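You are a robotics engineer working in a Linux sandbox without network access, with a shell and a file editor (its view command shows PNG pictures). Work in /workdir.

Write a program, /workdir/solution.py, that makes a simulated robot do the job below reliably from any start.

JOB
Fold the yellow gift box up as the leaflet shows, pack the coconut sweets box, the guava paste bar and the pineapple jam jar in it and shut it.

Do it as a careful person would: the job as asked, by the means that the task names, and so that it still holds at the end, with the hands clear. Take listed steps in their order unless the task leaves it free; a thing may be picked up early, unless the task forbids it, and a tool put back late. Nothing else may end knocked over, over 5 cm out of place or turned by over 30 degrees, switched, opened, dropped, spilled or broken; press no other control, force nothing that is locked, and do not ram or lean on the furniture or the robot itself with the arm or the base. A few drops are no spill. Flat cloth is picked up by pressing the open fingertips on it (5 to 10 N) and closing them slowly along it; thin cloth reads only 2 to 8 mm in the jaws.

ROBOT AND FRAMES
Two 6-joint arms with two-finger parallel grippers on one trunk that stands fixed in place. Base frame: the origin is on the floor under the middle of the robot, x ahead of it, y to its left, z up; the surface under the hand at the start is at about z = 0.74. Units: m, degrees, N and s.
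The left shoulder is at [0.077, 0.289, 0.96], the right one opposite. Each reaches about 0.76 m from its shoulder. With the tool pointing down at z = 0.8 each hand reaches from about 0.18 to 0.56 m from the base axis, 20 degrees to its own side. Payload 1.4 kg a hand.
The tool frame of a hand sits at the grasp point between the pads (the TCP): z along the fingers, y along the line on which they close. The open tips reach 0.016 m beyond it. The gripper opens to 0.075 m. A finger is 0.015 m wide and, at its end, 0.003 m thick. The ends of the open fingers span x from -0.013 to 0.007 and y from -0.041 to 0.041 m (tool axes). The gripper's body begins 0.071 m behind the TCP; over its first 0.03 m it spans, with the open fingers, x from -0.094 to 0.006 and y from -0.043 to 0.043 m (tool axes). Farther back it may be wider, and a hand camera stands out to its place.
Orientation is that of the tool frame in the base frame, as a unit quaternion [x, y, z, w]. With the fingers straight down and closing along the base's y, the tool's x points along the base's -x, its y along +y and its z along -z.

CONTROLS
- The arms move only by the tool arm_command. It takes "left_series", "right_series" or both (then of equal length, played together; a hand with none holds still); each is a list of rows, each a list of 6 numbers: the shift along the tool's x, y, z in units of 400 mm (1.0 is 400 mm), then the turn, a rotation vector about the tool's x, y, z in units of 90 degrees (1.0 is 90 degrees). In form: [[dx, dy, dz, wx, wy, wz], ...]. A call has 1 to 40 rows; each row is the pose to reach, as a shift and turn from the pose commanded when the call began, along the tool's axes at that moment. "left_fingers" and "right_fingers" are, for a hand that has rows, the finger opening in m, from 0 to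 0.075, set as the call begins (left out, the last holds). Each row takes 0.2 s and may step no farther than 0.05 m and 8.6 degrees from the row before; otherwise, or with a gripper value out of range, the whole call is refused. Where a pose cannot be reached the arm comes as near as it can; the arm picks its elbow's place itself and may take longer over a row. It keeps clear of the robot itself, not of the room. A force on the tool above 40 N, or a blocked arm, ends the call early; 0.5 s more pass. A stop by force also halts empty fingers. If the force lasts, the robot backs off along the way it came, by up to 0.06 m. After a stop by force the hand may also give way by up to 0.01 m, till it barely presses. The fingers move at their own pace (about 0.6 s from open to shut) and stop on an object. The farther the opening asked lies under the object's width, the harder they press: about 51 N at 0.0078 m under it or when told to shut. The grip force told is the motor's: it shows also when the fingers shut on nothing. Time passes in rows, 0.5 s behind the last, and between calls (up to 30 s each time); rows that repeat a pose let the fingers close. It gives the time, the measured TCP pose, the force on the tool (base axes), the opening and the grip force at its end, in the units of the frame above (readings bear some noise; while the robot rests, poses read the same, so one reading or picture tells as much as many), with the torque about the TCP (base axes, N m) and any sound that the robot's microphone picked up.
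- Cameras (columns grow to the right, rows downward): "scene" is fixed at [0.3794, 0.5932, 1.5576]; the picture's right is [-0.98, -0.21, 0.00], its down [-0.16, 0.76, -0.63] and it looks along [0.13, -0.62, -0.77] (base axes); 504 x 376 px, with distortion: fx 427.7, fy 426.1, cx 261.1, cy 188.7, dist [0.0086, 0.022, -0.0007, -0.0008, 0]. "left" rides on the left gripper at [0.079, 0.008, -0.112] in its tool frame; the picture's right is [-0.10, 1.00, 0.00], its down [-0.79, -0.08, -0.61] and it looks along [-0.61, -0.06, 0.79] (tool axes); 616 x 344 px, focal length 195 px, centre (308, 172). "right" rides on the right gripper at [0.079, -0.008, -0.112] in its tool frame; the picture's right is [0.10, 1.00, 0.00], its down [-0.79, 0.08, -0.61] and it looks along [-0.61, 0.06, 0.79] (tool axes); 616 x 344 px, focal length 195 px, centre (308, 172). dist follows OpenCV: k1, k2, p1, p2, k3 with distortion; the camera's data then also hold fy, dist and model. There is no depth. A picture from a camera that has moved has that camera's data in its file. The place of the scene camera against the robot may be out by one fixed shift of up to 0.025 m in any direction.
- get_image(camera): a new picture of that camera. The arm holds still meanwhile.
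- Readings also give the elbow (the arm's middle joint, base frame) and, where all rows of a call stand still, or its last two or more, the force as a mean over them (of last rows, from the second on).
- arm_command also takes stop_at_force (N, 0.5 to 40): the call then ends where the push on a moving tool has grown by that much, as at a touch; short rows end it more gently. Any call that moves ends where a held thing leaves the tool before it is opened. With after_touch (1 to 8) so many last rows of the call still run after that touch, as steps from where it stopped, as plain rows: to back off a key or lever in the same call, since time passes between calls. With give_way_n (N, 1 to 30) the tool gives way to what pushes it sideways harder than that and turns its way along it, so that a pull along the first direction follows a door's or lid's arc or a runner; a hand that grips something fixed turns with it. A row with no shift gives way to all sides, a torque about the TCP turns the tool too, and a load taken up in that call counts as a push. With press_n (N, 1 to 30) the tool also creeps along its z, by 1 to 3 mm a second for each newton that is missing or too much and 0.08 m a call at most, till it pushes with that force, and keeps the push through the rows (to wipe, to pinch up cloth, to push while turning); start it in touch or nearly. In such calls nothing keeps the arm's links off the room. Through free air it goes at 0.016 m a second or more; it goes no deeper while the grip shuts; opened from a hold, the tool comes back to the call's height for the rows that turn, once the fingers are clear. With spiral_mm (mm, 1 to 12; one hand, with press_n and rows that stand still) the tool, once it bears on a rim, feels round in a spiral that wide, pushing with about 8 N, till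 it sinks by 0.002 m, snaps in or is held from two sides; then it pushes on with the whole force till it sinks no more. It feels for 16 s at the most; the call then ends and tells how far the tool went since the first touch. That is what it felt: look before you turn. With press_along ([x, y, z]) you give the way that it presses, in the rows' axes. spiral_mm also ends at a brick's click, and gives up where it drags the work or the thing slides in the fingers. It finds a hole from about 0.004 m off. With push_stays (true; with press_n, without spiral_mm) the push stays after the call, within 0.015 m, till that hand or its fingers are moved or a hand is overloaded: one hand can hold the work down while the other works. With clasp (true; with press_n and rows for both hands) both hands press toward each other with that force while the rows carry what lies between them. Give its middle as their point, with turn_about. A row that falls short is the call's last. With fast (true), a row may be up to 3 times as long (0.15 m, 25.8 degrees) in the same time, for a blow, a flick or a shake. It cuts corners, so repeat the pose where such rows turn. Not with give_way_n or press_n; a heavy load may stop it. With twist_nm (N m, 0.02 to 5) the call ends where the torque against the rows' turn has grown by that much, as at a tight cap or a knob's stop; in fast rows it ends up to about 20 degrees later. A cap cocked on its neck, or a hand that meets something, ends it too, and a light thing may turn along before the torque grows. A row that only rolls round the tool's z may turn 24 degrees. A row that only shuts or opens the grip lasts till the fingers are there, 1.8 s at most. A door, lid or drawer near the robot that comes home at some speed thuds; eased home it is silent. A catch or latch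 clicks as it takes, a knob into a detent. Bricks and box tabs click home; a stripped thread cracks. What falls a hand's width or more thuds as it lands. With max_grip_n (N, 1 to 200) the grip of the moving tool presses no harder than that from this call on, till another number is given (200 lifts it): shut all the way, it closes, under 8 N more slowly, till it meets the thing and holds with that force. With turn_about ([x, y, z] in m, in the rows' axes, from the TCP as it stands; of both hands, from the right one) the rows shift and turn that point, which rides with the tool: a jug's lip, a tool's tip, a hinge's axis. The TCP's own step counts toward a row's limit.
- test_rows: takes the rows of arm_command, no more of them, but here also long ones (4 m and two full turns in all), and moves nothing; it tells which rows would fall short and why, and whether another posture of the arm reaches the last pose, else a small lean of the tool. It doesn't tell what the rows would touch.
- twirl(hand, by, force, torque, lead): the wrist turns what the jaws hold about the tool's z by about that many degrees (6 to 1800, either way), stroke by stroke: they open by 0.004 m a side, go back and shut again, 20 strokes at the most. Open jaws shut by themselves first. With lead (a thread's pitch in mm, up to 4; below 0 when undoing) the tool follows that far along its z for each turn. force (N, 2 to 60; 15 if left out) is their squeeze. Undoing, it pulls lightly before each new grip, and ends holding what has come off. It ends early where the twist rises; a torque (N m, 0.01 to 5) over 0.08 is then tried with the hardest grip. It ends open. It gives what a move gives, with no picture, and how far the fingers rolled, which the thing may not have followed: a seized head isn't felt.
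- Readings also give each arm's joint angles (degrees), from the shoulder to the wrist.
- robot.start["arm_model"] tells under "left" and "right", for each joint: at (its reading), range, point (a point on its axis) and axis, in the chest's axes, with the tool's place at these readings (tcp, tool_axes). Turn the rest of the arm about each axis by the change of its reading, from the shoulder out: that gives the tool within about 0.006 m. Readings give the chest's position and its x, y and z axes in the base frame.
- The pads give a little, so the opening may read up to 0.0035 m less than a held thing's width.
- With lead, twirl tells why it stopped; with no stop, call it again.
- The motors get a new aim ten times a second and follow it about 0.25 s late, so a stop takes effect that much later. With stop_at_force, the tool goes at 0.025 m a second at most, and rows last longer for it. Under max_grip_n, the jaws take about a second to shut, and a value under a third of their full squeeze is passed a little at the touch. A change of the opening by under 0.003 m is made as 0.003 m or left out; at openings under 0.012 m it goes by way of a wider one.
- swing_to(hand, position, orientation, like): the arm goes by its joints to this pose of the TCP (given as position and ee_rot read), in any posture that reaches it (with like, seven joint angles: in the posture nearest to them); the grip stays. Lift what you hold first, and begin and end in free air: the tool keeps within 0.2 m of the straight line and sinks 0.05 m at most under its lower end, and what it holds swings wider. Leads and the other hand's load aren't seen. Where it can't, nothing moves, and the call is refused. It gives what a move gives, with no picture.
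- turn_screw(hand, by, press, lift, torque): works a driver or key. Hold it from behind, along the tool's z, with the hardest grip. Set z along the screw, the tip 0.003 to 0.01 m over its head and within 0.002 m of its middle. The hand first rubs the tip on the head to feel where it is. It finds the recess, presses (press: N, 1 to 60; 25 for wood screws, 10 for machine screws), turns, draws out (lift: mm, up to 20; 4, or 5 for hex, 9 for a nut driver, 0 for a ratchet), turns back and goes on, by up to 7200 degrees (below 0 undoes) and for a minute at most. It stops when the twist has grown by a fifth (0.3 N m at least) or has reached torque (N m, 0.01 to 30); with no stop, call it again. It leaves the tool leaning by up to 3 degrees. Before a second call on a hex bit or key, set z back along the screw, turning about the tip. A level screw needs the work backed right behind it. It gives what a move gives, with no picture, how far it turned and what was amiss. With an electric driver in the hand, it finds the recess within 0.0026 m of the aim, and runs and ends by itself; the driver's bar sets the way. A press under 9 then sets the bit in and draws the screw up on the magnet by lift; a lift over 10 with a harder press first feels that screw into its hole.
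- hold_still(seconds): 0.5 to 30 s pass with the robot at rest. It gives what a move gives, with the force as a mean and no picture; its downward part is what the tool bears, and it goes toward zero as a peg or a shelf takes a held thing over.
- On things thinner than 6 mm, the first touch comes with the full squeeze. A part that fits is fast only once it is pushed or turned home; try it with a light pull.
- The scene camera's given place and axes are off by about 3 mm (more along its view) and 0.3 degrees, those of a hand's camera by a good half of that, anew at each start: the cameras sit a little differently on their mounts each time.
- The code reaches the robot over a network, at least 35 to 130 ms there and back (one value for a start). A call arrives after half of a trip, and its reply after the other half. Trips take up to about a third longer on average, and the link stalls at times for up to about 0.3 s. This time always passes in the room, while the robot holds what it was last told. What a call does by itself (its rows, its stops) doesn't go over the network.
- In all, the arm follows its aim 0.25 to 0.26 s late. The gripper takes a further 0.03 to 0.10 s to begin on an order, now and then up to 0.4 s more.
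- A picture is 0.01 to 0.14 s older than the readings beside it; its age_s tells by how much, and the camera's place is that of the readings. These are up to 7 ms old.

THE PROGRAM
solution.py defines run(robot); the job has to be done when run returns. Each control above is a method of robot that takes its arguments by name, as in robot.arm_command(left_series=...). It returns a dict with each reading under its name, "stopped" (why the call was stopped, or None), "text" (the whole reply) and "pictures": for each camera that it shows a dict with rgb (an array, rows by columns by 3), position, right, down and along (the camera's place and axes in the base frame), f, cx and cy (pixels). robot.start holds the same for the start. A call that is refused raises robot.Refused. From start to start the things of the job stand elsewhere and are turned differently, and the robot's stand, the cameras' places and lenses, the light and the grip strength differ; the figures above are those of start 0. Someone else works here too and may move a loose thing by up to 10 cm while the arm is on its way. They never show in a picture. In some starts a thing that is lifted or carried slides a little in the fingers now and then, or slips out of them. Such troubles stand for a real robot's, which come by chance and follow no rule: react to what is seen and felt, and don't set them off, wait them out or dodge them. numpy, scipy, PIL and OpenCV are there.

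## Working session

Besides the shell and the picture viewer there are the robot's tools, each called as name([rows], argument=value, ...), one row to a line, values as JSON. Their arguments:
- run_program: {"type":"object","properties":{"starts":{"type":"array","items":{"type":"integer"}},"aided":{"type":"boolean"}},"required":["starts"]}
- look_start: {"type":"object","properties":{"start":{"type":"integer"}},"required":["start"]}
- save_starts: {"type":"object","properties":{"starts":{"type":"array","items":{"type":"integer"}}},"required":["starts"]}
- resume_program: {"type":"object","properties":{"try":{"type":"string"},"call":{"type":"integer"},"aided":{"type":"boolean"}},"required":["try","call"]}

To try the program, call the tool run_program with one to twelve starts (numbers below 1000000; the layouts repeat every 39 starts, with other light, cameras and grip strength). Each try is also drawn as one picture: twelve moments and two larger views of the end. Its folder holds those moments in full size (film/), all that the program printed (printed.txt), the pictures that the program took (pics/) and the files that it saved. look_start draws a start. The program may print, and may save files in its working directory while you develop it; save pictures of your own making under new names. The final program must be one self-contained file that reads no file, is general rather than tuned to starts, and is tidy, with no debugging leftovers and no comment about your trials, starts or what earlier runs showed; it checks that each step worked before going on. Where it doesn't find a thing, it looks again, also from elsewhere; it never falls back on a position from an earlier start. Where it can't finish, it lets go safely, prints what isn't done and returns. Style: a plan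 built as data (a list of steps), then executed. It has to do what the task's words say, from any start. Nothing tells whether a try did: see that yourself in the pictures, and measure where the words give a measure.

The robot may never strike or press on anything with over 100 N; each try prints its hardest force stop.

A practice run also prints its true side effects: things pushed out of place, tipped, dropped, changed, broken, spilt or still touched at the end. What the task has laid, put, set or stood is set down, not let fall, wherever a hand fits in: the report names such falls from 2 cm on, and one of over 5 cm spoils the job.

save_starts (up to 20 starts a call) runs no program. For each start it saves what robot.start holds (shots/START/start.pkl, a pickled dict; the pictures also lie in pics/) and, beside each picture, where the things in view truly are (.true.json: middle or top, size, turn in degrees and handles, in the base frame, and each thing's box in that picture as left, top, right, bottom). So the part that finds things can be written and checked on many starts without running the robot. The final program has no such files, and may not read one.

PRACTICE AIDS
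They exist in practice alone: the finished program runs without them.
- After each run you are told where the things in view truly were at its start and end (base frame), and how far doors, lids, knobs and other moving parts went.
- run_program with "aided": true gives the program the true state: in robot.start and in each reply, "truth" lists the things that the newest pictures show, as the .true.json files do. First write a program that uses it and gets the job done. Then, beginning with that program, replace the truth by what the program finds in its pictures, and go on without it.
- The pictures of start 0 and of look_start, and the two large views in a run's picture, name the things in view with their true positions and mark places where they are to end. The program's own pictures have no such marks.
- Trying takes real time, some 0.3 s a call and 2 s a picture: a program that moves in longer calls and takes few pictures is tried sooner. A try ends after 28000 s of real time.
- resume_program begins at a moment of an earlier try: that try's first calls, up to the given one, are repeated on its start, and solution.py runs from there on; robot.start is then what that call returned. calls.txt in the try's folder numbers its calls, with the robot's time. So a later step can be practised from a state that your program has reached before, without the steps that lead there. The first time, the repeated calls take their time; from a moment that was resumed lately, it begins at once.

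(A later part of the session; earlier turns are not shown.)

```bash
cd /workdir && cat new/a_geom.py new/b_blank.py new/c_see.py
```

```text
"""Folds a flat gift box with two arms, packs three sweets in it and shuts it.

Poses are 4 x 4 matrices in the base frame, in metres. The box's own frame has u toward the lid, v to its left
and z up; places on the box are written in millimetres and all angles in degrees.
"""
from collections import namedtuple
from contextlib import suppress

import cv2
import numpy as np
from numpy.linalg import inv, norm
from scipy.ndimage import map_coordinates
from scipy.optimize import least_squares
from scipy.spatial.transform import Rotation

HANDS = ("left", "right")
OTHER = {"left": "right", "right": "left"}
SIGN = {"left": 1, "right": -1}
TABLE = 0.74
TABLE_EDGE = 0.305


class Trouble(Exception):
    """A step can't be carried on as it was begun."""


# ------------------------------------------------------------------ geometry

def unit(v):
    v = np.asarray(v, float)
    return v / (norm(v, axis=-1, keepdims=True) + 1e-12)


def cs(degrees):
    return np.cos(np.radians(degrees)), np.sin(np.radians(degrees))


def way(degrees):
    """Direction in a frame's x-z plane."""
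    return np.insert(cs(degrees), 1, 0)


def spin(vector):
    return cv2.Rodrigues(np.array(vector, float))[0]


def rot(axis, degrees):
    axis = np.eye(3)["xyz".index(axis)] if isinstance(axis, str) else axis
    return spin(np.radians(degrees) * unit(axis))


def rotvec(R):
    return Rotation.from_matrix(R[:3, :3]).as_rotvec()


def pose(position=(0, 0, 0), R=np.eye(3)):
    T = np.eye(4)
    T[:3, :3], T[:3, 3] = R, position
    return T


def shift(x=0, y=0, z=0):
    return pose(np.array([x, y, z]) / 1000)


def twist(x):
    return pose(x[:3], spin(x[3:6]))


def apply(T, points):
    return np.asarray(points) @ T[:3, :3].T + T[:3, 3]


def between(A, B, s):
    return pose(A[:3, 3] + s * (B[:3, 3] - A[:3, 3]), A[:3, :3] @ spin(s * rotvec(A[:3, :3].T @ B[:3, :3])))


def gap(A, B):
    """Distance (mm) and turn between two poses."""
    return 1000 * norm(A[:3, 3] - B[:3, 3]), np.degrees(norm(rotvec(A[:3, :3].T @ B[:3, :3])))


def place(x, y, yaw):
    """Pose of something that lies on the table."""
    return pose((x / 1000, y / 1000, TABLE), rot("z", yaw))


def planar(T):
    return np.array([1000 * T[0, 3], 1000 * T[1, 3], np.degrees(np.arctan2(T[1, 0], T[0, 0]))])


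def aim(at, fingers, camera, side=0.0):
    """Hand pose with the fingertips at a place (mm). With side, it is the tip that lies so far along the tool's y."""
    z = unit(fingers)
    y = unit(np.cross(z, camera))
    R = np.stack([np.cross(y, z), y, z], 1)
    return pose((np.array(at) - R @ (0, side, 16)) / 1000, R)


def poke(at, lean, heading, camera):
    """Hand pose with the fingers leaning toward one heading and the camera standing out toward another."""
    R = rot("z", heading) @ rot("y", -lean)
    return aim(at, R @ (0, 0, -1), R @ rot("z", camera - heading) @ (1, 0, 0))


def polar(r, angle, along=0.0, off=0.0):
    """Point in a crease's frame, on a flap that stands at an angle; off is toward the flap's outer face."""
    return r * way(angle) + off * way(angle - 90) + (0, along, 0)


def jaws(angle, r, along, slant=0.0, camera=1, off=0.0, tilt=None, side=0.0):
    """Hand pose in a crease's frame: the fingers lie in the flap's plane, or at tilt, and point at the crease."""
    R = rot("y", -(angle if tilt is None else tilt)) @ rot("z", slant)
    return aim(polar(r, angle, along, off), R @ (-1, 0, 0), R @ (0, camera, 0), side)


# ------------------------------------------------------------------ the blank

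CARD = 2.7
Panel = namedtuple("Panel", "parent crease outward outline")


def cut_blank():
    """Every panel with its parent, a point on its crease, the way from there into it, and its outline."""
    def both_halves(half):
        return half + [(u, -v) for u, v in half[::-1]]

    def arc(u, v, r, first, last, count):
        return [(u + r * cs(a)[0], v + r * cs(a)[1]) for a in np.linspace(first, last, count)]

    ear = [(60, 95), (104.5, 95), (103.5, 122), (91, 147), (63, 147), (60, 143.5)]
    inner = [(54, 156.2), (51, 206), (39.5, 206), (39, 209), (20, 209), (19.5, 206)]
    wing = [(109, 87.3), (208, 87.3), (194.5, 129.5), (156, 129.5), (135, 117), (119, 104), (111, 94)]
    panels = {
        "base": Panel(None, None, None, both_halves([(-56.5, 98.2), (56.5, 98.2)])),
        "front": Panel("base", (-56.5, 0), (-1, 0), both_halves([(-56.5, 95), (-107, 95)] + arc(-107, 0, 11, 90, 15, 4))),
        "back": Panel("base", (56.5, 0), (1, 0), both_halves([(56.5, 95), (107.5, 95)])),
        "lid": Panel("back", (107.5, 0), (1, 0), both_halves([(107.5, 87.3), (216, 87.3)])),
        "tuck": Panel("lid", (216, 0), (1, 0), both_halves([(216, 82.5)] + arc(238.5, 60.5, 22, 90, 0, 5))),
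    }
    for side, s in SIGN.items():
        for name, parent, v, outline in (
                ("front ear", "front", 95, [(-u, v) for u, v in ear]),
                ("back ear", "back", 95, ear),
                ("outer", "base", 98.2, [(-57, 98.2), (57, 98.2), (57, 149.3), (-57, 149.3)]),
                ("top", side + " outer", 149.3, [(-54, 149.3), (54, 149.3), (54, 156.2), (-54, 156.2)]),
                ("inner", side + " top", 156.2, inner + [(-u, v) for u, v in inner[::-1]]),
                ("wing", "lid", 87.3, wing)):
            panels[f"{side} {name}"] = Panel(parent, (0, s * v), (0, s), [(u, s * v) for u, v in outline])
    return panels


PANELS = cut_blank()


def panel_poses(angle):
    """How each panel has moved from where it lay in the flat blank."""
    poses = {"base": np.eye(4)}
    for name, panel in list(PANELS.items())[1:]:
        pivot = np.array([*panel.crease, CARD / 2]) / 1000
        R = rot((panel.outward[1], -panel.outward[0], 0), angle.get(name, 0))
        poses[name] = poses[panel.parent] @ pose(pivot - R @ pivot, R)
    return poses


def crease_frame(name, angle):
    """Frame of a panel's crease in the box: x where the panel would lie unfolded, y along the crease."""
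    panel = PANELS[name]
    heading = np.degrees(np.arctan2(panel.outward[1], panel.outward[0]))
    return panel_poses(angle)[panel.parent] @ shift(*panel.crease, CARD / 2) @ pose(R=rot("z", heading))


def carried_by(name, parent):
    return name is not None and (name == parent or carried_by(PANELS[name].parent, parent))


def rim_points(outline, spacing=5):
    """Points (m) along a panel's outline on its lower face, and the outline's direction there."""
    points, tangents = [], []
    for a, b in zip(np.array(outline), np.roll(outline, -1, 0)):
        count = max(1, round(norm(b - a) / spacing))
        points += [(*(a + (b - a) * (k + 0.5) / count), 0) for k in range(count)]
        tangents += [(*unit(b - a), 0)] * count
    return np.array(points) / 1000, np.array(tangents)


def face_points(outline, spacing=14):
    """Points (m) spread evenly over a panel."""
    grid = np.mgrid[-280:281:spacing, -280:281:spacing].reshape(2, -1).T + 0.5
    inside = [(u, v, CARD / 2) for u, v in grid if cv2.pointPolygonTest(np.float32(outline), (u, v), False) > 0]
    return np.reshape(inside, (-1, 3)) / 1000


FACES = {name: face_points(panel.outline) for name, panel in PANELS.items()}
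RIMS = {name: rim_points(panel.outline) for name, panel in PANELS.items()}
RIM_PANEL = np.concatenate([[name] * len(rim[0]) for name, rim in RIMS.items()])


def rims(box, angle):
    """The rim points of all panels in the base frame: on the lower and upper faces, and their directions."""
    poses = [(box @ T, RIMS[name]) for name, T in panel_poses(angle).items()]
    lower = np.concatenate([apply(T, rim[0]) for T, rim in poses])
    upper = np.concatenate([apply(T, rim[0] + (0, 0, CARD / 1000)) for T, rim in poses])
    return lower, upper, np.concatenate([rim[1] @ T[:3, :3].T for T, rim in poses])


# ------------------------------------------------------------------ seeing

def camera_pose(picture):
    axes = np.array([picture["right"], picture["down"], picture["along"]]).T
    return pose(picture["position"], Rotation.from_matrix(axes).as_matrix())


def sample(image, pixels, order=1):
    return map_coordinates(image, [pixels[..., 1], pixels[..., 0]], order=order, mode="constant")


class View:
    """A picture, its camera's pose, how far (mm, degrees) that pose may be out, and the hulls of the arms."""

    def __init__(self, picture, T, doubt, hulls):
        self.picture, self.given, self.T = picture, T, T
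        self.doubt = np.repeat([doubt[0] / 1000, np.radians(doubt[1])], 3)
        self.rgb = picture["rgb"].astype(np.float32)
        red, green, blue = np.moveaxis(cv2.GaussianBlur(self.rgb, (0, 0), 0.7), -1, 0)
        self.yellow = self.rgb[..., :2].mean(-1) - self.rgb[..., 2]
        self.card = ((green - blue) > 0.36 * (green + blue + 12)) & (green > 0.55 * red)
        self.other = ~self.card & (np.maximum(red, green) > 70) & ~self.cover(hulls)
        self.vote = self.card - 1.0 * self.other

    def project(self, points):
        """Pixels of points, and whether they lie before the camera."""
        c, local = self.picture, apply(inv(self.T), points)
        x, y = np.moveaxis(local[..., :2] / np.maximum(local[..., 2:], 0.01), -1, 0)
        if "dist" in c:
            k1, k2, p1, p2, k3 = c["dist"]
            r2 = x * x + y * y
            scale = 1 + r2 * (k1 + r2 * (k2 + r2 * k3))
            x, y = (x * scale + 2 * p1 * x * y + p2 * (r2 + 2 * x * x), y * scale + p1 * (r2 + 2 * y * y) + 2 * p2 * x * y)
        return np.stack([c["cx"] - 0.5 + c["f"] * x, c["cy"] - 0.5 + c.get("fy", c["f"]) * y], -1), local[..., 2] > 0.02

    def cover(self, hulls):
        """The pixels that convex bodies would cover."""
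        mask = np.zeros(self.rgb.shape[:2], np.uint8)
        for pixels, ahead in map(self.project, hulls):
            if ahead.sum() > 2:
                cv2.fillConvexPoly(mask, cv2.convexHull(np.round(np.clip(pixels[ahead], -4000, 4000)).astype(np.int32)), 1)
        return mask > 0

    def silhouette(self, lower, upper):
        """The pixels that the box would cover."""
        mask = np.zeros(self.card.shape, np.uint8)
        for face in (lower, upper):
            pixels, ahead = self.project(face)
            pixels = np.round(np.clip(pixels, -4000, 4000) * 8).astype(np.int32)
            for name in PANELS:
                outline = pixels[(RIM_PANEL == name) & ahead]
                if len(outline) > 2:
                    cv2.fillPoly(mask, [outline], 1, shift=3)
        return cv2.morphologyEx(mask, cv2.MORPH_CLOSE, np.ones((3, 3), np.uint8))

    def edges(self, lower, upper, tangents, reach):
        """Match the box's silhouette to the yellow's edge, within reach (m).

        Gives the rim points that found an edge, their places, how their pixels move outward as they move,
        how far outward the edge lies, and how many rim points were in plain sight."""
        mask = self.silhouette(lower, upper)
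        (low, ahead), high = self.project(lower), self.project(upper)[0]
        normals = unit(self.project(lower + tangents * 0.001)[0] - low) @ ((0, 1), (-1, 0))
        middle = (low + high) / 2
        beyond = 2.5 + np.abs(np.sum((high - low) * normals, 1, keepdims=True)) / 2
        normals *= np.where(sample(mask, middle + normals * beyond, 0), -1, 1)[:, None]
        outer = np.sum((high - low) * normals, 1, keepdims=True) > 0
        points, pixels = np.where(outer, upper, lower), np.where(outer, high, low)
        inside = np.all((pixels > 6) & (pixels < np.array(mask.shape[::-1]) - 7), 1)
        bare = [sample(mask, pixels + normals * step, 0) for step in (-3, 2, 5)]
        k = np.flatnonzero(ahead & inside & (bare[0] > 0) & (bare[1] + bare[2] == 0))
        points, pixels, normals = points[k], pixels[k], normals[k]

        span = np.clip(reach * self.picture["f"] / norm(points - self.T[:3, 3], axis=1), 2, 40)
        steps = np.linspace(-1, 1, 41) * span[:, None]
        line = pixels[:, None] + steps[..., None] * normals[:, None]
        out = normals[:, None]
        fall = sample(self.yellow, line - 0.8 * out) - sample(self.yellow, line + 0.8 * out)
        fall *= sample(self.card, line - 2.5 * out, 0) & sample(self.other, line + 3 * out, 0)
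        best = np.argmax(fall * (1 - 0.5 * np.linspace(-1, 1, 41) ** 2), 1)
        found = fall[np.arange(len(k)), best] > 10
        slopes = np.stack([np.sum((self.project(points + 1e-4 * e)[0] - pixels) * normals, 1) for e in np.eye(3)], 1) / 1e-4
        in_sight = np.all([sample(self.card | self.other, pixels + normals * step, 0) for step in (-3, 3)], 0)
        return k[found], points[found], slopes[found], steps[np.arange(len(k)), best][found], in_sight.sum()


def fit_box(views, box, angle, loose=(), reaches=(24, 16, 10, 6, 4, 3, 3), doubt=(30, 10)):
    """Fit the box's place, the loose creases and the cameras' small errors to the silhouettes in all views.

    Gives the place, the angles, and the numbers of rim points that agree and that were in sight."""
    start, own = dict(angle), 3 + len(loose)
    for view in views:
        view.T = view.given
    spread = np.concatenate([[doubt[0] / 1000] * 2, np.radians([doubt[1]] + [12] * len(loose))] + [v.doubt for v in views])
    moved = [np.array([carried_by(name, crease) for name in RIM_PANEL]) for crease in loose]
    x, origin = np.zeros(len(spread)), planar(box)
    for reach in reaches:
        shape, rows, misses, in_sight = rims(box, angle), [], [], 0
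        creases = [box @ crease_frame(name, angle) for name in loose]
        for i, view in enumerate(views):
            k, points, slopes, miss, count = view.edges(*shape, reach / 1000)
            row = np.zeros((len(k), len(x)))
            row[:, :2], row[:, 2] = slopes[:, :2], np.cross(points - box[:3, 3], slopes)[:, 2]
            for j, crease in enumerate(creases):
                row[:, 3 + j] = -np.cross(points - crease[:3, 3], slopes) @ crease[:3, 1] * moved[j][k]
            R = view.T[:3, :3]
            row[:, own + 6 * i:own + 6 * i + 6] = -np.c_[slopes @ R, np.cross(points - view.T[:3, 3], slopes) @ R]
            rows.append(row)
            misses.append(miss)
            in_sight += count
        J, miss, step = np.concatenate(rows), np.concatenate(misses), np.zeros(len(x))
        for scale in (reach / 2, reach / 3, reach / 4, reach / 5):
            weight = 1 / (scale ** 2 + (miss - J @ step) ** 2) / 4
            step = np.linalg.solve(J.T * weight @ J + np.diag(spread ** -2.0), J.T @ (weight * miss) - x / spread ** 2)
        x += step
        box = place(*(origin + np.r_[1000 * x[:2], np.degrees(x[2])]))
        angle = {**start, **{name: start[name] + np.degrees(x[3 + j]) for j, name in enumerate(loose)}}
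        for i, view in enumerate(views):
            view.T = view.given @ twist(x[own + 6 * i:])
    return box, angle, int(np.sum(np.abs(miss - J @ step) < 1.2)), int(in_sight)


def search_box(views, near, angle, far, turn):
    """The place, up to so far from an expected one, at which most of the box falls on yellow."""
    points = np.concatenate([apply(T, FACES[name]) for name, T in panel_poses(angle).items()])
    best, votes = planar(near), [cv2.blur(view.vote, (3, 3)) for view in views]
    for view in views:
        view.T = view.given
    for far, turn, every, degrees in ((far, turn, 15, 5), (12, 4, 4, 2)):
        shifts, yaws = every * np.arange(-(far // every), far // every + 1), np.arange(-turn, turn + 1, degrees)
        grid = np.stack(np.meshgrid(shifts, shifts, [0]), -1).reshape(-1, 3)
        scores = np.zeros((len(yaws), len(grid)))
        for i, yaw in enumerate(yaws):
            spots = apply(place(*(best + (0, 0, yaw))), points) + grid[:, None] / 1000
            for view, vote in zip(views, votes):
                pixels, ahead = view.project(spots)
                scores[i] += np.sum(sample(vote, pixels, 0) * ahead, 1)
        i, j = np.unravel_index(np.argmax(scores), scores.shape)
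        best = best + grid[j] + (0, 0, yaws[i])
    return place(*best)


def scan_crease(views, box, angle, name, options):
    """The angle of one crease, out of some options, that explains the pictures best."""
    def score(option):
        shape = rims(box, {**angle, name: option})[:2]
        return sum(np.sum(view.vote[view.silhouette(*shape) > 0]) for view in views)
    scores = np.array([score(option) for option in options])
    return options[np.argmax(scores - 0.3 * np.abs(np.array(options) - angle[name]))]
```

```bash
cd /workdir && cat new/d_arm.py
```

```text
# ------------------------------------------------------------------ the arms

JOINTS = [0, 1, 3, 4, 5, 6]
FRICTION = np.radians([0.31, 1.2, 0.85, 0.70, 0.74, 0.68])
STIFFNESS = np.array([80.0, 80.0, 80.0, 11.0, 10.0, 10.0])
PLAY = np.radians([0.18, 0.0, 0.0, 0.0, 0.06, 0.08])
TIP = np.array([0.0, 0.0, 0.016])
NO_PUSH = (0, 0, 0)
CUBE = np.array([(x, y, z) for x in (-1, 1) for y in (-1, 1) for z in (-1, 1)])
FINGER = np.array([(x, y, z) for z, back, thick in ((17, -7, 4), (-52, -80, 24)) for x in (back, 8) for y in (-2, thick)])


class Arm:
    """One arm's kinematics, with the errors of its joints and its camera's mount."""

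    def __init__(self, start, hand):
        model = start["arm_model"][hand]
        chest = pose(start["chest position"], np.array(start["chest axes"]).T)
        self.hand = hand
        self.q0 = np.radians(model["at"])[JOINTS]
        self.limits = np.radians(model["range"])[JOINTS]
        self.points = apply(chest, np.array(model["point"])[JOINTS])
        self.axes = unit(np.array(model["axis"])[JOINTS] @ chest[:3, :3].T)
        self.home = chest @ pose(model["tcp"], Rotation.from_matrix(np.array(model["tool_axes"]).T).as_matrix())
        self.errors, self.heading, self.push = np.zeros(14), np.zeros(6), np.zeros(3)
        self.read(start)
        self.command, self.goal = self.chain(self.q)[0], self.pose()
        self.mount = inv(self.command) @ camera_pose(start["pictures"][hand])

    def chain(self, q):
        """The tool's pose, and each joint's place and axis."""
        R, t = np.eye(3), np.zeros(3)
        points, axes = np.empty((6, 3)), np.empty((6, 3))
        for i in range(6):
            points[i], axes[i] = R @ self.points[i] + t, R @ self.axes[i]
            R = R @ spin(self.axes[i] * (q[i] - self.q0[i]))
            t = points[i] - R @ self.points[i]
        return pose(t, R) @ self.home, points, axes

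    def solve(self, goal, q):
        """Joint angles for a pose, and how many degrees they keep from their limits (negative: out of reach)."""
        q = np.array(q, float)
        for _ in range(40):
            T, points, axes = self.chain(q)
            miss = np.r_[goal[:3, 3] - T[:3, 3], rotvec(goal[:3, :3] @ T[:3, :3].T)]
            if np.abs(miss).max() < 3e-5:
                q = (q - self.limits.mean(1) + np.pi) % (2 * np.pi) - np.pi + self.limits.mean(1)
                return q, self.leeway(q)
            J = np.vstack([np.cross(axes, T[:3, 3] - points).T, axes.T])
            dq = np.linalg.solve(J.T @ J + 1e-5 * np.eye(6), J.T @ miss)
            q += dq * min(1.0, 0.3 / np.abs(dq).max())
        return q, -180

    def leeway(self, q):
        return np.degrees(min(*(q - self.limits[:, 0]), *(self.limits[:, 1] - q), q[2] - np.radians(12)))

    def read(self, reply):
        T = pose(reply[self.hand + "_position"], Rotation.from_quat(reply[self.hand + "_ee_rot"]).as_matrix())
        self.q = self.solve(T, np.radians(reply[self.hand + "_joint angles"])[JOINTS])[0]
        self.width = 1000 * reply[self.hand + "_gripper_width"]

    def bias(self, q, heading):
        """How far the links stand from the motors' readings: offsets, play and the wrist's sag."""
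        T, points, axes = self.chain(q)
        load = np.sum(np.cross(apply(T, (-0.04, 0, -0.1)) - points[3:5], (0, 0, -9.0)) * axes[3:5], axis=1)
        return self.errors[:6] - PLAY * heading + np.r_[0, 0, 0, (self.errors[6:8] + (0.008, 0)) * load, 0]

    def links(self):
        return self.q + self.bias(self.q, self.heading)

    def pose(self):
        return self.chain(self.links())[0]

    def camera(self, q, heading):
        return self.chain(q + self.bias(q, heading))[0] @ self.mount @ twist(self.errors[8:])

    def hulls(self):
        """Sets of points whose convex hulls cover the arm."""
        T, points, _ = self.chain(self.links())
        joints = [*points[1:], apply(T, (-0.044, 0, -0.11))]
        links = [np.r_[a + 0.04 * CUBE, b + 0.04 * CUBE] for a, b in zip(joints, joints[1:])]
        hand = [(FINGER + (0, self.width / 2, 0)) * (1, s, 1) for s in (1, -1)] + [CUBE * (53, 44, 16) - (46, 0, 70)]
        return links + [apply(T, part / 1000) for part in hand]

    def commands(self, goals, pushes):
        """Commanded poses that make the tool follow true poses, and push, despite the joints' friction and give."""
        q, heading, links, commands = self.q.copy(), self.heading.copy(), self.links(), []
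        for goal, push in zip(goals, pushes):
            links, leeway = self.solve(goal, links)
            wanted = links - self.bias(links - self.errors[:6], heading)
            moving = np.abs(wanted - q) > np.radians(0.1)
            heading, q = np.where(moving, np.sign(wanted - q), heading), np.where(moving, wanted, q)
            _, points, axes = self.chain(q)
            target = q + FRICTION * heading + np.sum(np.cross(apply(goal, TIP) - points, push) * axes, axis=1) / STIFFNESS
            if leeway < -90 or self.leeway(target) < -4:
                raise Trouble(f"the {self.hand} arm can't reach {np.round(goal[:3, 3], 3)} {np.degrees(target).round()}")
            commands.append(self.chain(np.clip(target, self.limits[:, 0] + 0.01, self.limits[:, 1] - 0.01))[0])
        return commands, heading

    def route(self, goal):
        """Poses that lead to a goal with all joints turning evenly."""
        links = self.solve(self.goal, self.links())[0]
        end = max((self.solve(goal, q) for q in (links, self.q0)), key=lambda found: found[1])[0]
        return [self.chain(links + s * (end - links))[0] for s in np.linspace(0, 1, 7)[1:-1]] + [goal]


def in_step(paths, step, turn):
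    """Cut the hands' paths, which have equally many poses, into steps of limited length (mm) and turn."""
    cut = {hand: [] for hand in paths}
    for i in range(1, min(map(len, paths.values()))):
        count = int(np.max([np.divide(gap(*path[i - 1:i + 1]), (step, turn)) for path in paths.values()])) + 1
        for hand, path in paths.items():
            cut[hand] += [between(path[i - 1], path[i], (k + 1) / count) for k in range(count)]
    return cut


class Rig:
    """Both arms, the cameras and the link to the robot."""

    def __init__(self, robot):
        self.robot, self.reply, self.clicks = robot, robot.start, 0
        self.arm = {hand: Arm(robot.start, hand) for hand in HANDS}
        self.scene = camera_pose(robot.start["pictures"]["scene"])

    def call(self, control, **arguments):
        try:
            self.reply = getattr(self.robot, control)(**arguments)
        except self.robot.Refused as refusal:
            raise Trouble(f"the robot refused: {refusal}") from None
        self.clicks += self.reply["text"].count("click")
        for arm in self.arm.values():
            arm.read(self.reply)

    def wait(self, seconds):
        self.call("hold_still", seconds=seconds)

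    def view(self, camera, doubt=(1.5, 0.25)):
        picture = self.robot.get_image(camera=camera)["pictures"][camera]
        arm = self.arm.get(camera)
        T = arm.camera(arm.q, arm.heading) if arm else self.scene
        hulls = [hull for other in self.arm.values() for hull in other.hulls()[5 * (other is arm):]]
        return View(picture, T, doubt, hulls)

    def move(self, paths, openings=None, pushes=None, step=25, turn=5, hold=1, **options):
        """Take the hands through true poses together, setting their openings (mm) and pushes (N) on the way."""
        count = max(map(len, paths.values()))
        goals = in_step({h: [self.arm[h].goal] + p + p[-1:] * (count - len(p)) for h, p in paths.items()}, step, turn)
        pushes = {hand: np.array((pushes or {}).get(hand, self.arm[hand].push), float) for hand in paths}
        options.update({hand + "_fingers": float(np.clip(mm, 0, 75)) / 1000 for hand, mm in (openings or {}).items()})
        for _ in range(4):
            if self.follow(goals, pushes, hold, options):
                return
            stopped = self.reply["stopped"] or "out of reach"
            self.resync(paths)
            if "left the tool" not in stopped:
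                break
            misses = [[gap(self.arm[hand].goal, T) for T in path] for hand, path in goals.items()]
            goals = {hand: path[np.argmin(np.sum(misses, (0, 2))):] for hand, path in goals.items()}
        raise Trouble(f"the move was stopped: {stopped}")

    def follow(self, goals, pushes, hold, options):
        plans = {h: self.arm[h].commands(p, np.linspace(self.arm[h].push, pushes[h], len(p) + 1)[1:]) for h, p in goals.items()}
        rows = in_step({hand: [self.arm[hand].command] + plan[0] + plan[0][-1:] * hold for hand, plan in plans.items()}, 48, 8.3)
        for hand in goals:
            arm = self.arm[hand]
            arm.goal, arm.heading, arm.push = goals[hand][-1], plans[hand][1], pushes[hand]
        while all(rows.values()):
            steps = {hand: [inv(self.arm[hand].command) @ T for T in part[:40]] for hand, part in rows.items()}
            count = min(next((i for i, D in enumerate(part) if norm(rotvec(D)) > 2.7), len(part)) for part in steps.values())
            series = {hand + "_series": [np.r_[D[:3, 3] / 0.4, rotvec(D) / (np.pi / 2)].tolist() for D in part[:count]]
                      for hand, part in steps.items()}
            self.call("arm_command", **series, **options)
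            if self.reply["stopped"] or "out of reach" in self.reply["text"]:
                return False
            for hand, part in rows.items():
                self.arm[hand].command, rows[hand] = part[count - 1], part[count:]
        return True

    def resync(self, moved):
        """Rows count from the commanded poses, which a stop leaves uncertain: set them to where the hands are."""
        for hand, arm in self.arm.items():
            arm.command, arm.push, now = arm.chain(arm.q)[0], np.zeros(3), self.reply
            if hand in moved:
                try:
                    self.call("swing_to", hand=hand, position=now[hand + "_position"], orientation=now[hand + "_ee_rot"],
                              like=now[hand + "_joint angles"])
                except Trouble:
                    pass
                arm.goal = arm.pose()
```

```bash
cd /workdir && cat new/e_job.py
```

```text
# ------------------------------------------------------------------ moving, looking and holding

CAMERAS = ("left", "right", "scene")
PARK = {"left": poke((300, 345, 935), 10, -20, 160), "right": poke((330, -230, 930), 15, 20, 200)}

# A pinch on a panel: where the jaws sit on it; their opening; the way in, from far to near, as (farther out, tilt, off, up);
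# the least angle at which the panel is taken; the angle at which it is then held; and how hard the hand bears down.
Grip = namedtuple("Grip", "hand panel r along slant camera off opening way_in least angle press", defaults=(0, None, 0))
OVER_WALL = ((38, 0, 0, 28), (36, 0, 3, 0))
OVER_TUCK = ((78, 25, -30, 0), (70, 18, 6, 0), (33, 8, 4, 0))
FRONT = {h: Grip(h, "front", 25, -58 * s, -30 * s, -s, 0, 38, OVER_WALL, 70, 88, 3) for h, s in SIGN.items()}
TURNING = Grip("left", "front", 24, 25, 0, 1, 0, 38, OVER_WALL, 64)
SIDE = Grip("left", "left outer", 33, 12, 45, 1, -3.5, 30, OVER_WALL, press=7)
LID = {h: Grip(h, "lid", 100, 48 * s, 20 * s, s, 0, 66, OVER_TUCK, press=8) for h, s in SIGN.items()}


class Job:
    """What is known of the box, and the means that all steps share."""

    def __init__(self, robot):
        self.rig = Rig(robot)
        self.box = place(450, 100, 0)
        self.angle = dict.fromkeys(PANELS, 0.0)
        self.loose = set()
        self.grip, self.slack, self.rest = None, np.eye(4), 0.0

    def crease(self, name):
        return self.box @ crease_frame(name, self.angle)

    def move(self, hand, path, opening=None, push=None, **options):
        path = path if isinstance(path, list) else [path]
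        self.rig.move({hand: path}, None if opening is None else {hand: opening}, None if push is None else {hand: push}, **options)

    def stay(self, hand, **options):
        self.move(hand, self.rig.arm[hand].goal, **options)

    def travel(self, hand, goal, opening=None):
        self.move(hand, self.rig.arm[hand].route(goal), opening, NO_PUSH, step=40, turn=8, hold=3)

    def park(self, hand):
        if gap(self.rig.arm[hand].goal, PARK[hand])[0] > 1:
            self.travel(hand, PARK[hand])

    def look(self, *changed):
        """Find the box and its loose creases in new pictures. Changed creases may stand at any angle."""
        self.loose.update(changed)
        views = [self.rig.view(camera) for camera in CAMERAS]
        loose = sorted(self.loose - {self.grip and self.grip.panel})
        for far in (0, 130):
            box, angle = search_box(views, self.box, self.angle, far, 45) if far else self.box, dict(self.angle)
            if changed:
                box = fit_box(views, box, angle, loose)[0]
            for name in changed:
                angle[name] = scan_crease(views, box, angle, name, np.arange(0, 126, 5.0))
            box, angle, agree, in_sight = fit_box(views, box, angle, loose)
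            if agree > max(60, 0.6 * in_sight):
                break
        else:
            raise Trouble("the box can't be made out")
        self.box, self.angle = box, angle
        if self.grip:
            self.slack = inv(self.gripping(self.grip)) @ self.rig.arm[self.grip.hand].goal

    def approach(self, hand, hover, opening):
        """Go to a pose that depends on the box and look from there, until the box is where it was expected."""
        for _ in range(3):
            goal = hover()
            self.travel(hand, goal, opening)
            self.look()
            if gap(goal, hover())[0] < 20:
                return
        raise Trouble("the box doesn't stay in its place")

    def gripping(self, grip, box=None, angle=None, out=0, tilt=0, off=0, up=0):
        angle = self.angle[grip.panel] if angle is None else angle
        crease = (self.box if box is None else box) @ crease_frame(grip.panel, self.angle)
        return shift(z=up) @ crease @ jaws(angle, grip.r + out, grip.along, grip.slant, grip.camera, grip.off + off, angle + tilt)

    def holding(self, box=None, angle=None):
        """Pose of the holding hand, for the box at a place and the held panel at an angle."""
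        return self.gripping(self.grip, box, angle) @ self.slack

    def shut_on_card(self, hand, force=40):
        self.stay(hand, opening=0, hold=4, max_grip_n=force)
        self.check_card(hand)

    def check_card(self, hand):
        if not 1 < self.rig.arm[hand].width < 14:
            raise Trouble(f"the {hand} hand has no card between its fingers")

    def pinch(self, grip):
        def taken():
            return self.angle[grip.panel] + np.clip(grip.least - self.angle[grip.panel], 0, 14)

        self.approach(grip.hand, lambda: self.gripping(grip, None, taken(), *grip.way_in[0]), grip.opening)
        self.rest, self.angle[grip.panel] = self.angle[grip.panel], taken()
        self.move(grip.hand, [self.gripping(grip, None, None, *offsets) for offsets in grip.way_in[1:]])
        self.move(grip.hand, self.gripping(grip), step=12)
        self.grip, self.slack = grip, np.eye(4)
        self.shut_on_card(grip.hand)

    def bend(self, angle, press=1):
        """Turn the held panel about its crease."""
        angles = np.linspace(self.angle[self.grip.panel], angle, 5)[1:]
        self.move(self.grip.hand, [self.holding(angle=a) for a in angles], push=(0, 0, -press))
        self.angle[self.grip.panel] = angle

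    def carry(self, goal):
        """Slide the held box to a place."""
        for _ in range(3):
            if np.all(np.less(gap(self.box, goal), (12, 5))):
                return
            self.park(OTHER[self.grip.hand])
            self.move(self.grip.hand, [self.holding(between(self.box, goal, s)) for s in (0.25, 0.5, 0.75, 1)], push=NO_PUSH)
            self.check_card(self.grip.hand)
            self.box = goal
            self.look()
        raise Trouble("the box doesn't follow the hand")

    def release(self):
        """Let the held panel spring back, open the hand and take it off."""
        grip = self.grip
        if grip:
            sprung = grip.panel in self.loose
            self.bend(min(self.angle[grip.panel], self.rest + 12 if sprung else 180), 0)
            self.stay(grip.hand, opening=grip.opening, hold=2)
            self.grip = None
            self.move(grip.hand, [self.gripping(grip, None, None, *offsets) for offsets in grip.way_in[::-1]], step=15)
            if sprung:
                self.angle[grip.panel] = self.rest

    def clear(self):
        """Park both hands, the holding one last."""
        if self.grip:
            self.park(OTHER[self.grip.hand])
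            self.release()
        for hand in HANDS:
            self.park(hand)

    def hold(self, grip, goal):
        """Hold the box by a grip at a place."""
        if self.grip is not grip:
            self.clear()
            self.pinch(grip)
        if grip.angle and grip.panel in self.loose:
            self.bend(grip.angle)
        self.carry(goal)
        self.stay(grip.hand, push=(0, 0, -grip.press))

    def withdraw(self):
        """Let go of whatever is held, back both hands off the work and park them."""
        for hand in sorted(HANDS, key=lambda h: bool(self.grip and self.grip.hand == h)):
            arm = self.rig.arm[hand]
            with suppress(Trouble):
                if self.grip and self.grip.hand == hand:
                    self.release()
                elif gap(arm.goal, PARK[hand])[0] > 1:
                    self.stay(hand, opening=max(arm.width + 12, 25) if arm.width > 1 else 0, push=NO_PUSH, hold=3)
                    self.move(hand, shift(z=35) @ arm.goal @ shift(z=-45), step=15)
            with suppress(Trouble):
                self.park(hand)
        self.grip = None


# ------------------------------------------------------------------ measuring the arms

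SURVEY = {"left": ((330, 230, 920, 30, -40, 70), (350, 150, 880, 60, 40, 120), (550, 60, 870, 25, 30, -110),
                   (430, 140, 920, 60, -20, -100), (460, 110, 910, 50, -100, 180), (330, 260, 890, 65, -80, -80)),
          "right": ((380, -20, 890, 65, -30, -170), (360, -70, 900, 60, -40, -50), (480, 100, 920, 25, 50, -30),
                    (400, 70, 870, 70, 30, 160), (410, -130, 890, 60, 80, -70), (440, 80, 930, 50, 110, 150))}
ERROR_SPREAD = np.r_[np.radians([0.7, 1, 1, 2, 2, 2, 0.7, 0.5]), [0.002] * 3, [0.003] * 3]


Sight = namedtuple("Sight", "arm q heading view")


def locate_camera(view, blank):
    """The pose of a picture's camera against the flat blank, or None."""
    expected = view.given
    for start in (expected, blank @ inv(search_box([view], blank, {}, 90, 15)) @ expected):
        view.given = start
        _, _, agree, in_sight = fit_box([view], blank, {}, reaches=(30, 24, 16, 16, 10, 6, 4, 3, 3), doubt=(0.01, 0.01))
        if agree > max(60, 0.85 * in_sight):
            return inv(blank) @ view.T
    return None


def fit_arms(job, sights, seen):
    """Set the arms' errors and the blank's place from the cameras' poses against it. Gives the misfit."""
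    def misses(x):
        job.rig.arm["left"].errors, job.rig.arm["right"].errors = x[:14] * ERROR_SPREAD, x[14:28] * ERROR_SPREAD
        job.box = place(*x[28:])
        offsets = [arm.mount @ inv(arm.camera(q, heading)) @ job.box @ camera @ inv(arm.mount)
                   for (arm, q, heading, _), camera in zip(sights, seen) if camera is not None]
        return np.r_[np.ravel([np.r_[D[:3, 3] / 0.001, rotvec(D) / 0.003] for D in offsets]), x[:28]]

    return np.std(misses(least_squares(misses, np.r_[np.zeros(28), planar(job.box)], x_scale="jac", ftol=1e-4).x))


def find_blank(job):
    for camera in CAMERAS[::-1]:
        view = job.rig.view(camera, (10, 2))
        blank, _, agree, in_sight = fit_box([view], search_box([view], job.box, {}, 180, 60), {})
        if agree > max(60, 0.85 * in_sight):
            return blank
    raise Trouble("the blank is nowhere to be seen")


def measure_arms(job):
    """Look at the flat blank from many sides, to learn the errors of the joints and the cameras' places."""
    rig, sights = job.rig, []
    for arm in rig.arm.values():
        arm.errors = np.zeros(14)
    rig.move({hand: rig.arm[hand].route(PARK[hand]) for hand in HANDS}, step=40, turn=8, hold=3)
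    job.box = find_blank(job)
    for hand, arm in rig.arm.items():
        for station in SURVEY[hand]:
            job.travel(hand, poke(station[:3], *station[3:]), 75)
            sights.append(Sight(arm, arm.q, arm.heading, rig.view(hand, (20, 4))))
        job.park(hand)
    seen = [None] * len(sights)
    for _ in range(3):
        for i, (arm, q, heading, view) in enumerate(sights):
            view.given = arm.camera(q, heading)
            seen[i] = locate_camera(view, job.box) if seen[i] is None else seen[i]
        misfit = fit_arms(job, sights, seen)
    for arm in rig.arm.values():
        arm.goal = arm.pose()
    scene = locate_camera(rig.view("scene", (15, 0.3)), job.box)
    if misfit > 2.5 or sum(camera is None for camera in seen) > 2 or scene is None:
        raise Trouble("the views of the blank disagree")
    rig.scene = job.box @ scene
```

```bash
cd /workdir && cat new/f_fold.py new/g_pack.py new/h_shut.py
```

```text
# ------------------------------------------------------------------ folding the tray

LOCKED = {"front ear": 90, "back ear": 90, "outer": 90, "top": 83, "inner": 97}


def edge_grip(job):
    """The grip that suits the blank's turn for lifting its front wall at the table's edge."""
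    if planar(job.box)[2] > 3:
        return Grip("left", "front", 20, 45, -20, -1, 0, 40, OVER_WALL, 65)
    return Grip("right", "front", 20, 45, 26, 1, 0, 40, OVER_WALL, 65)


def drag_to_edge(job):
    """Draw the blank under two fingertips until its front wall stands out over the table's edge."""
    gain = 1.0
    for _ in range(7):
        finger = 1000 * apply(job.box, (-0.0475, -0.045, 0))
        miss = np.array([1000 * TABLE_EDGE + 19 - finger[0], np.clip(planar(job.box)[1], 105, 150) - planar(job.box)[1], 0])
        if abs(miss[0]) < 7 and abs(miss[1]) < 25:
            return
        stroke = miss * min(gain, 130 / norm(miss))

        def at(height, moved=0):
            spot = 1000 * apply(job.box, (0.03, 0, 0)) + moved
            heading = np.degrees(np.arctan2(spot[1] - 300, spot[0] - 60))
            return poke(spot + (0, 0, height), 24, heading, heading + 180)

        job.approach("left", lambda: at(60), 74)
        before = job.box
        job.move("left", at(18), hold=2)
        job.move("left", at(3), step=6)
        job.stay("left", push=(0, 0, -6))
        job.move("left", [at(3, stroke * s) for s in (0.5, 1)], step=15)
        job.move("left", [at(3, stroke), at(60, stroke)], push=NO_PUSH, hold=3)
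        job.box = shift(*(0.7 * stroke)) @ job.box
        job.look()
        gain = np.clip(norm(stroke) / (gap(before, job.box)[0] + 1), 1, 1.7)
    raise Trouble("the blank doesn't follow the fingers")


def raise_front(job):
    """Squeeze the front wall up from its free edge, then pinch it and bend it well past upright."""
    if job.angle["front"] < 35:
        drag_to_edge(job)
        grip = edge_grip(job)
        hand = grip.hand

        def at(r, height, lean, opening):
            return job.crease("front") @ jaws(0, r, grip.along, grip.slant, grip.camera, -height, 90 + lean, -grip.camera * opening / 2)

        job.park(OTHER[hand])
        job.approach(hand, lambda: at(-9, 55, -14, 72), 72)
        job.move(hand, at(-9, 18, -14, 72), hold=3)
        job.move(hand, at(-9, 2, -14, 72), step=6)
        job.stay(hand, push=(0, 0, -12), hold=2)
        job.stay(hand, opening=0, hold=8, max_grip_n=8)
        if not 40 < job.rig.arm[hand].width < 68:
            raise Trouble("the front wall's edge is not between the fingers")
        for lean in (0, 25, 45):
            job.move(hand, at(-4, 2, lean, job.rig.arm[hand].width), turn=3, hold=0)
        job.stay(hand, opening=60, hold=2)
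        job.move(hand, at(-4, 2, 45, 60), push=NO_PUSH, hold=0)
        job.loose.add("front")
        job.angle["front"] = 65
        job.move(hand, [at(-4, 15, 10, 60), job.gripping(grip)])
        job.grip, job.slack = grip, np.eye(4)
        job.shut_on_card(hand, 30)
    else:
        job.pinch(edge_grip(job))
    job.bend(100, 2)
    job.rig.wait(8)
    job.rest = 52
    job.bend(72)
    job.look()
    job.carry(place(420, 170, -15))
    job.release()
    job.look("front")


def raise_back(job):
    """Pin the base with one hand, and push the back wall well past upright with the other."""
    def finger(at, lean=55):
        return job.crease("back") @ poke(at, lean, 180, -90)

    def pin(height):
        return job.box @ poke((-20, 0, height), 40, 0, -90)

    flat = job.angle["back"] < 25
    job.approach("right", lambda: finger((230, 0, 70)), 0)
    if flat:
        job.move("left", shift(z=42) @ job.holding(angle=job.rest - 22))
        job.move("right", finger((220, 0, 14)), hold=2)
        job.move("right", finger((190, 0, 6)), step=12)
        job.move("left", job.holding(angle=job.rest - 4), step=10)
        job.angle["front"] = job.rest - 4
    job.release()
    job.move("left", pin(85), opening=0)
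    job.move("left", pin(25), hold=2)
    job.move("left", pin(3), step=8)
    job.stay("left", push=(0, 0, -12))
    if flat:
        lifting = [finger(polar(200, a) + (-16, 0, -19)) for a in (15, 30)] + [finger(polar(175, 45)), finger(polar(173, 60))]
        job.move("right", lifting + [finger(polar(171, a), 65) for a in (75, 90, 100)], step=20, hold=2)
        job.move("right", [finger(polar(173, a), 65) for a in (85, 70, 55)] + [finger(polar(190, 40), 65)], step=20, hold=0)
    job.move("right", [finger(polar(170, 22), 72), finger(polar(68, 38, 0, 10), 70)], step=20)
    for a in (60, 80, 100, 120, 138):
        push = job.crease("back")[:3, :3] @ way(a + 90) * min(2.3, a / 45)
        job.move("right", finger(polar(68, a, 0, 3), np.clip(190 - a, 56, 70)), push=push, step=8, hold=0)
    job.rig.wait(15)
    job.move("right", [finger(polar(68, a, 0, 8), 60) for a in (120, 100, 70)], push=NO_PUSH)
    job.move("right", [finger((70, 0, 70), 60), finger((130, 0, 130), 45)])
    job.stay("left", push=NO_PUSH)
    job.move("left", [pin(3) @ shift(z=-65), job.box @ poke((-120, 0, 75), 33, 0, -90)], step=15)
    job.angle["back"] = 78
    job.loose.add("lid")
    job.look("back")


def fold_flap(job, name):
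    """Sweep an ear or a wing round with the fingertips, so far that it springs back to square."""
    side, kind = name.split(" ", 1)
    s = SIGN[side]
    u, r, force, first, last = {"front ear": (-78.5, 36, 0, (44, 95, 100), (42, 105, 100)),
                                "back ear": (78.5, 36, 0, (53, 78, 135), (52, 55, 105)),
                                "wing": (169.5, 30, 3.4, (60, 85, 100), (62, 55, 70))}[kind]

    def at(angle, r=r, off=4, up=0):
        point = 1000 * apply(crease_frame(name, job.angle), polar(r, angle, -s * u, off) / 1000) + (0, 0, up)
        lean, heading, camera = (np.interp(angle, (30, 130), pair) for pair in zip(first, last))
        return job.box @ poke(point, lean, -s * heading, s * camera)

    job.approach(side, lambda: at(0, 88, 15, 30 if force else 70), 0)
    job.move(side, at(0, 75, 28, 10), hold=0)
    job.move(side, [at(0, r + 4, 28), at(0, r + 2, 10)], step=12)
    for angles in np.array_split(np.linspace(10, 158, 12), 3):
        push = job.crease(name)[:3, :3] @ way(angles[-1] + 90) * force * (0.45 + angles[-1] / 280)
        job.move(side, [at(a) for a in angles], step=12, push=push, hold=0)
    job.rig.wait(5)
    job.move(side, [at(a) for a in (138, 118, 98, 78)] + [at(78, off=25), at(78, off=55, up=30 if force else 50)], step=15, push=NO_PUSH)
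    job.angle[name] = 88
    job.look(name)


def at_side(job, side, point, lean, opening=0):
    """Hand pose at a side wall: the inner fingertip at a point (outward of the crease, and up), leaning outward."""
    s = SIGN[side]
    R = rot("x", -s * lean) @ rot("y", -24)
    return job.box @ aim((-15, s * (98.2 + point[0]), point[1]), R @ (0, 0, -1), R @ (-1, 0, 0), -s * opening / 2)


def on_inner_wall(outer, rolled, r, off=1.5):
    """Point on the inner half of a side wall, as the outer half rises and the inner one rolls over."""
    turns = np.array([cs(outer), cs(outer + rolled / 2), cs(outer + rolled), cs(outer + rolled - 90)])
    return (0, CARD / 2) + np.array([51.1, 6.9, r, off]) @ turns


def raise_side(job, side):
    """Tilt the box so that the fingertips get under a side wall, and push that wall upright."""
    s, holder = SIGN[side], OTHER[side]
    far_edge = job.box @ shift(y=-200 * s)
    tilted = shift(z=6) @ far_edge @ pose(R=rot("x", 7 * s)) @ inv(far_edge) @ job.box
    job.approach(side, lambda: at_side(job, side, (135, 70), 45), 0)
    job.move(holder, job.holding(tilted, job.rest - 10 if "front" in job.loose else None), push=NO_PUSH)
    job.move(side, at_side(job, side, (125, 12), 45), hold=2)
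    job.move(side, at_side(job, side, (92, 6), 45), step=12)
    job.move(holder, job.holding(), step=10, push=(0, 0, -3))
    points = [108 * np.array(cs(a)) - (15, 18) for a in (20, 35)] + [on_inner_wall(a, 12, 26, 3.5) for a in (45, 60, 75, 90)]
    job.move(side, [at_side(job, side, point, 45) for point in points], step=15)
    job.move(side, [at_side(job, side, on_inner_wall(a, 5, 26, off), 45) for a, off in ((70, 4), (50, 6), (40, 25))], step=20)
    job.angle[side + " outer"] = 45
    job.look(side + " outer")


def square_back(job, side):
    """Nudge the back wall upright by the lid's wing, so that its ear lies low enough for the side wall to roll over."""
    s = SIGN[side]

    def at(u, v=108):
        return job.box @ poke((u, s * v, 110), 50, -s * 80, s * 130)

    job.move(side, [at(40, 205), at(105, 170), at(105)], opening=0)
    job.move(side, at(45), step=12)
    job.move(side, [at(85), at(90, 190), at(20, 215)], step=15)
    job.angle["back"] = 86


def roll_side(job, side):
    """Roll the inner half of a side wall over the ears, shutting the hand like a book, until its tabs click home."""
    s, clicks = SIGN[side], job.rig.clicks
    if "back" in job.loose:
        square_back(job, side)
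    outer = job.angle[side + " outer"]
    job.approach(side, lambda: at_side(job, side, on_inner_wall(outer, 0, 45, 30), 45), 0)
    job.move(side, [at_side(job, side, on_inner_wall(a, 8, 25, off), 45) for a, off in ((outer, 10), (max(outer, 60), 3.5))], step=15)
    for outer, rolled, opening, force in ((75, 10, 12, 1.5), (90, 15, 24, 2), (90, 40, 36, 2.5), (90, 65, 46, 3)):
        across, down = force * np.array(cs(outer + rolled - 90))
        job.move(side, at_side(job, side, on_inner_wall(outer, rolled, 24, 2), 45, opening), opening,
                 job.box[:3, :3] @ (0, -s * across, -down), step=12, hold=0)
    for rolled, r, low, force in ((90, 24, 22, 4), (110, 25, 20, 5), (125, 27, 17, 6), (140, 29, 15, 6), (155, 32, 14, 7)):
        tip = on_inner_wall(90, rolled, r)
        span = np.array([2.5, low]) - tip
        lean = min(45, np.degrees(np.arctan2(-span[1], span[0])))
        job.move(side, at_side(job, side, tip, lean, norm(span)), norm(span), (0, 0, -force), step=8, max_grip_n=25)
    job.move(side, at_side(job, side, (-3.5, 16), 0), push=(0, 0, -8))
    job.stay(side, opening=0, hold=5, max_grip_n=40)
    job.stay(side, push=NO_PUSH)
    job.stay(side, opening=28, hold=2)
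    job.move(side, at_side(job, side, (-3.5, 85), 0), step=15)
    parts = {f"{side} {part}": angle for part, angle in LOCKED.items()}
    job.angle.update(parts)
    if job.rig.clicks == clicks:
        job.look(side + " outer", side + " inner")
        raise Trouble("the tabs did not click")
    job.angle.update(front=89, back=89)
    job.loose -= {"front", "back", *parts}
    job.look()


# ------------------------------------------------------------------ packing

Good = namedtuple("Good", "name size depth force at")
COCONUT = Good("coconut sweets box", (72, 42, 30), 13, 5, (4, 51))
GUAVA = Good("guava paste bar", (72, 36, 24), 13, 5, (4, -51))
JAR = Good("pineapple jam jar", (43, 43, 39), 18, 10, (10, -1.5))


def pack(job, good):
    arm = job.rig.arm["right"]

    def held(thing, tilt=0):
        return thing @ shift(z=good.size[2] - good.depth) @ pose(R=rot("x", tilt)) @ poke((1, 0, 0), 40, 0, 180)

    thing = job.find(good)
    options = [held(thing @ pose(R=rot("z", turn)), tilt * np.sign(thing[0, 1]) * cs(turn)[0]) for tilt in range(0, 25, 4) for turn in (180, 0)]
    grasp = next(T for T in options if min(arm.solve(shift(z=z) @ T, arm.q0)[1] for z in (0, 90)) > 6)
    job.travel("right", shift(z=90) @ grasp, 72)
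    job.move("right", shift(z=45) @ grasp)
    job.move("right", grasp, step=12)
    job.stay("right", opening=0, hold=8, max_grip_n=good.force)
    down = held(job.box @ shift(*good.at, CARD))
    back = job.box[:3, :3] @ (-30, 0, 0)
    job.move("right", [shift(z=90) @ grasp, shift(*(back + (0, 0, 100))) @ down, shift(*(back / 3 + (0, 0, 60))) @ down], hold=2)
    job.move("right", down, step=10, hold=2)
    job.stay("right", opening=good.size[1] + 6, hold=2)
    job.move("right", [shift(*(back / 3 + (0, 0, 30))) @ down, shift(*(back + (0, 0, 80))) @ down], step=15)
    job.look()


# ------------------------------------------------------------------ shutting

def fold_tuck(job):
    """Pinch the tuck flap and roll it toward the front."""
    def at(angle, tilt=0, r=34):
        return job.crease("tuck") @ jaws(angle, r, -28, -28, -1, 0, angle + tilt)

    job.approach("right", lambda: at(job.angle["tuck"] + 5, 20, 72), 34)
    start, back = job.angle["tuck"] + 5, job.box[:3, 0]
    job.move("right", at(start, 10), step=12)
    job.shut_on_card("right")
    job.angle["lid"] = 3
    job.move("right", [at(a) for a in np.linspace(start, 88, 6)[1:3]], push=back * 1.8)
    job.move("right", [at(a) for a in np.linspace(start, 88, 6)[3:]], push=back * 2.2, hold=2)
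    job.rig.wait(15)
    job.move("right", [at(70), at(55)], push=NO_PUSH)
    job.stay("right", opening=26, hold=2)
    job.move("right", at(55, r=75), step=15)
    job.angle["tuck"] = 52
    job.look("tuck")


def on_lid(lid, r):
    """Point on the lid's outer face, in the box."""
    return np.array([57.5, 10, 53.4]) + r * way(90 + lid) + CARD / 2 * way(lid)


def on_tuck(lid, tuck, off=0):
    return on_lid(lid, 108.5) - CARD / 2 * way(lid) + 29 * way(90 + lid + tuck) + (CARD / 2 + off) * way(lid + tuck)


def straddle(job, near, far, lean=None, opening=None):
    """Hand pose and opening with one fingertip at a point and the other at, or toward, a point farther back."""
    span = far - near
    lean = np.degrees(np.arctan2(span[2], span[0])) if lean is None else lean
    opening = opening or norm(span)
    fingers = rot(way(lean), -np.interp(lean, (-24, 30), (22, 0))) @ way(lean - 90)
    return job.box @ aim(near, fingers, (0, 1, 0), -opening / 2), opening


def moment(angle, rest):
    """What a crease takes to be bent to an angle (N mm)."""
    return min((3.7 if rest > 20 else 8) * (angle - rest) + 20, 130 + 0.5 * angle)


def shut_lid(job):
    """Squeeze the tuck flap against the lid, swing both down till the flap is inside the front wall, and press home."""
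    def wide(lid, tuck, lean=-24, off=0):
        return straddle(job, on_tuck(lid, tuck, off), on_lid(lid, 82.5), lean, 44)[0]

    job.approach("left", lambda: wide(job.angle["lid"], job.angle["tuck"], -5, 40), 44)
    start, rest, turn = job.angle["lid"], job.angle["tuck"], job.box[:3, :3]
    job.move("left", wide(start, rest, off=12))
    for lid, tuck in ((start, rest), (start + 3, max(rest, 70)), (start + 5, 88), (start + 5, 103)):
        lever = 29 * way(90 + lid + tuck)
        levers = np.array([lever, lever + 108.5 * way(90 + lid)])
        u, z = np.linalg.solve(np.c_[-levers[:, 2], levers[:, 0]], [moment(tuck, rest), moment(lid, start)])
        job.move("left", wide(lid, tuck), push=turn @ (u, 0, z), step=8)
    for lid, tuck, along in ((14, 112, 7), (14, 126, 8), (14, 140, 8), (30, 140, 4.5), (45, 140, 3), (60, 140, 2), (72, 140, 1.5)):
        swing = (lid > 14) * moment(lid, start) / 130
        lid = max(lid, start + 8)
        job.move("left", *straddle(job, on_tuck(lid, tuck), on_lid(lid, 82.5)),
                 turn @ (-along * way(90 + lid) - swing * way(lid)), step=8, max_grip_n=30)
    for u, z, lid, force in ((-40, 58, 75, 2), (-50, 60, 75, 2.2), (-62, 63, 76, 2.4), (-75, 66, 77, 2.6), (-79, 62, 84, 3.5),
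                             (-80, 56, 91, 5), (-80, 56, 91, 9)):
        job.move("left", *straddle(job, np.array([u, 10, z]), on_lid(lid, 82.5)), (0, 0, -force), step=6)
    job.rig.wait(5)
    job.move("left", shift(z=70) @ job.rig.arm["left"].goal, push=NO_PUSH)
    job.angle.update(lid=89, tuck=90)
    job.park("left")
    job.look("lid")
```

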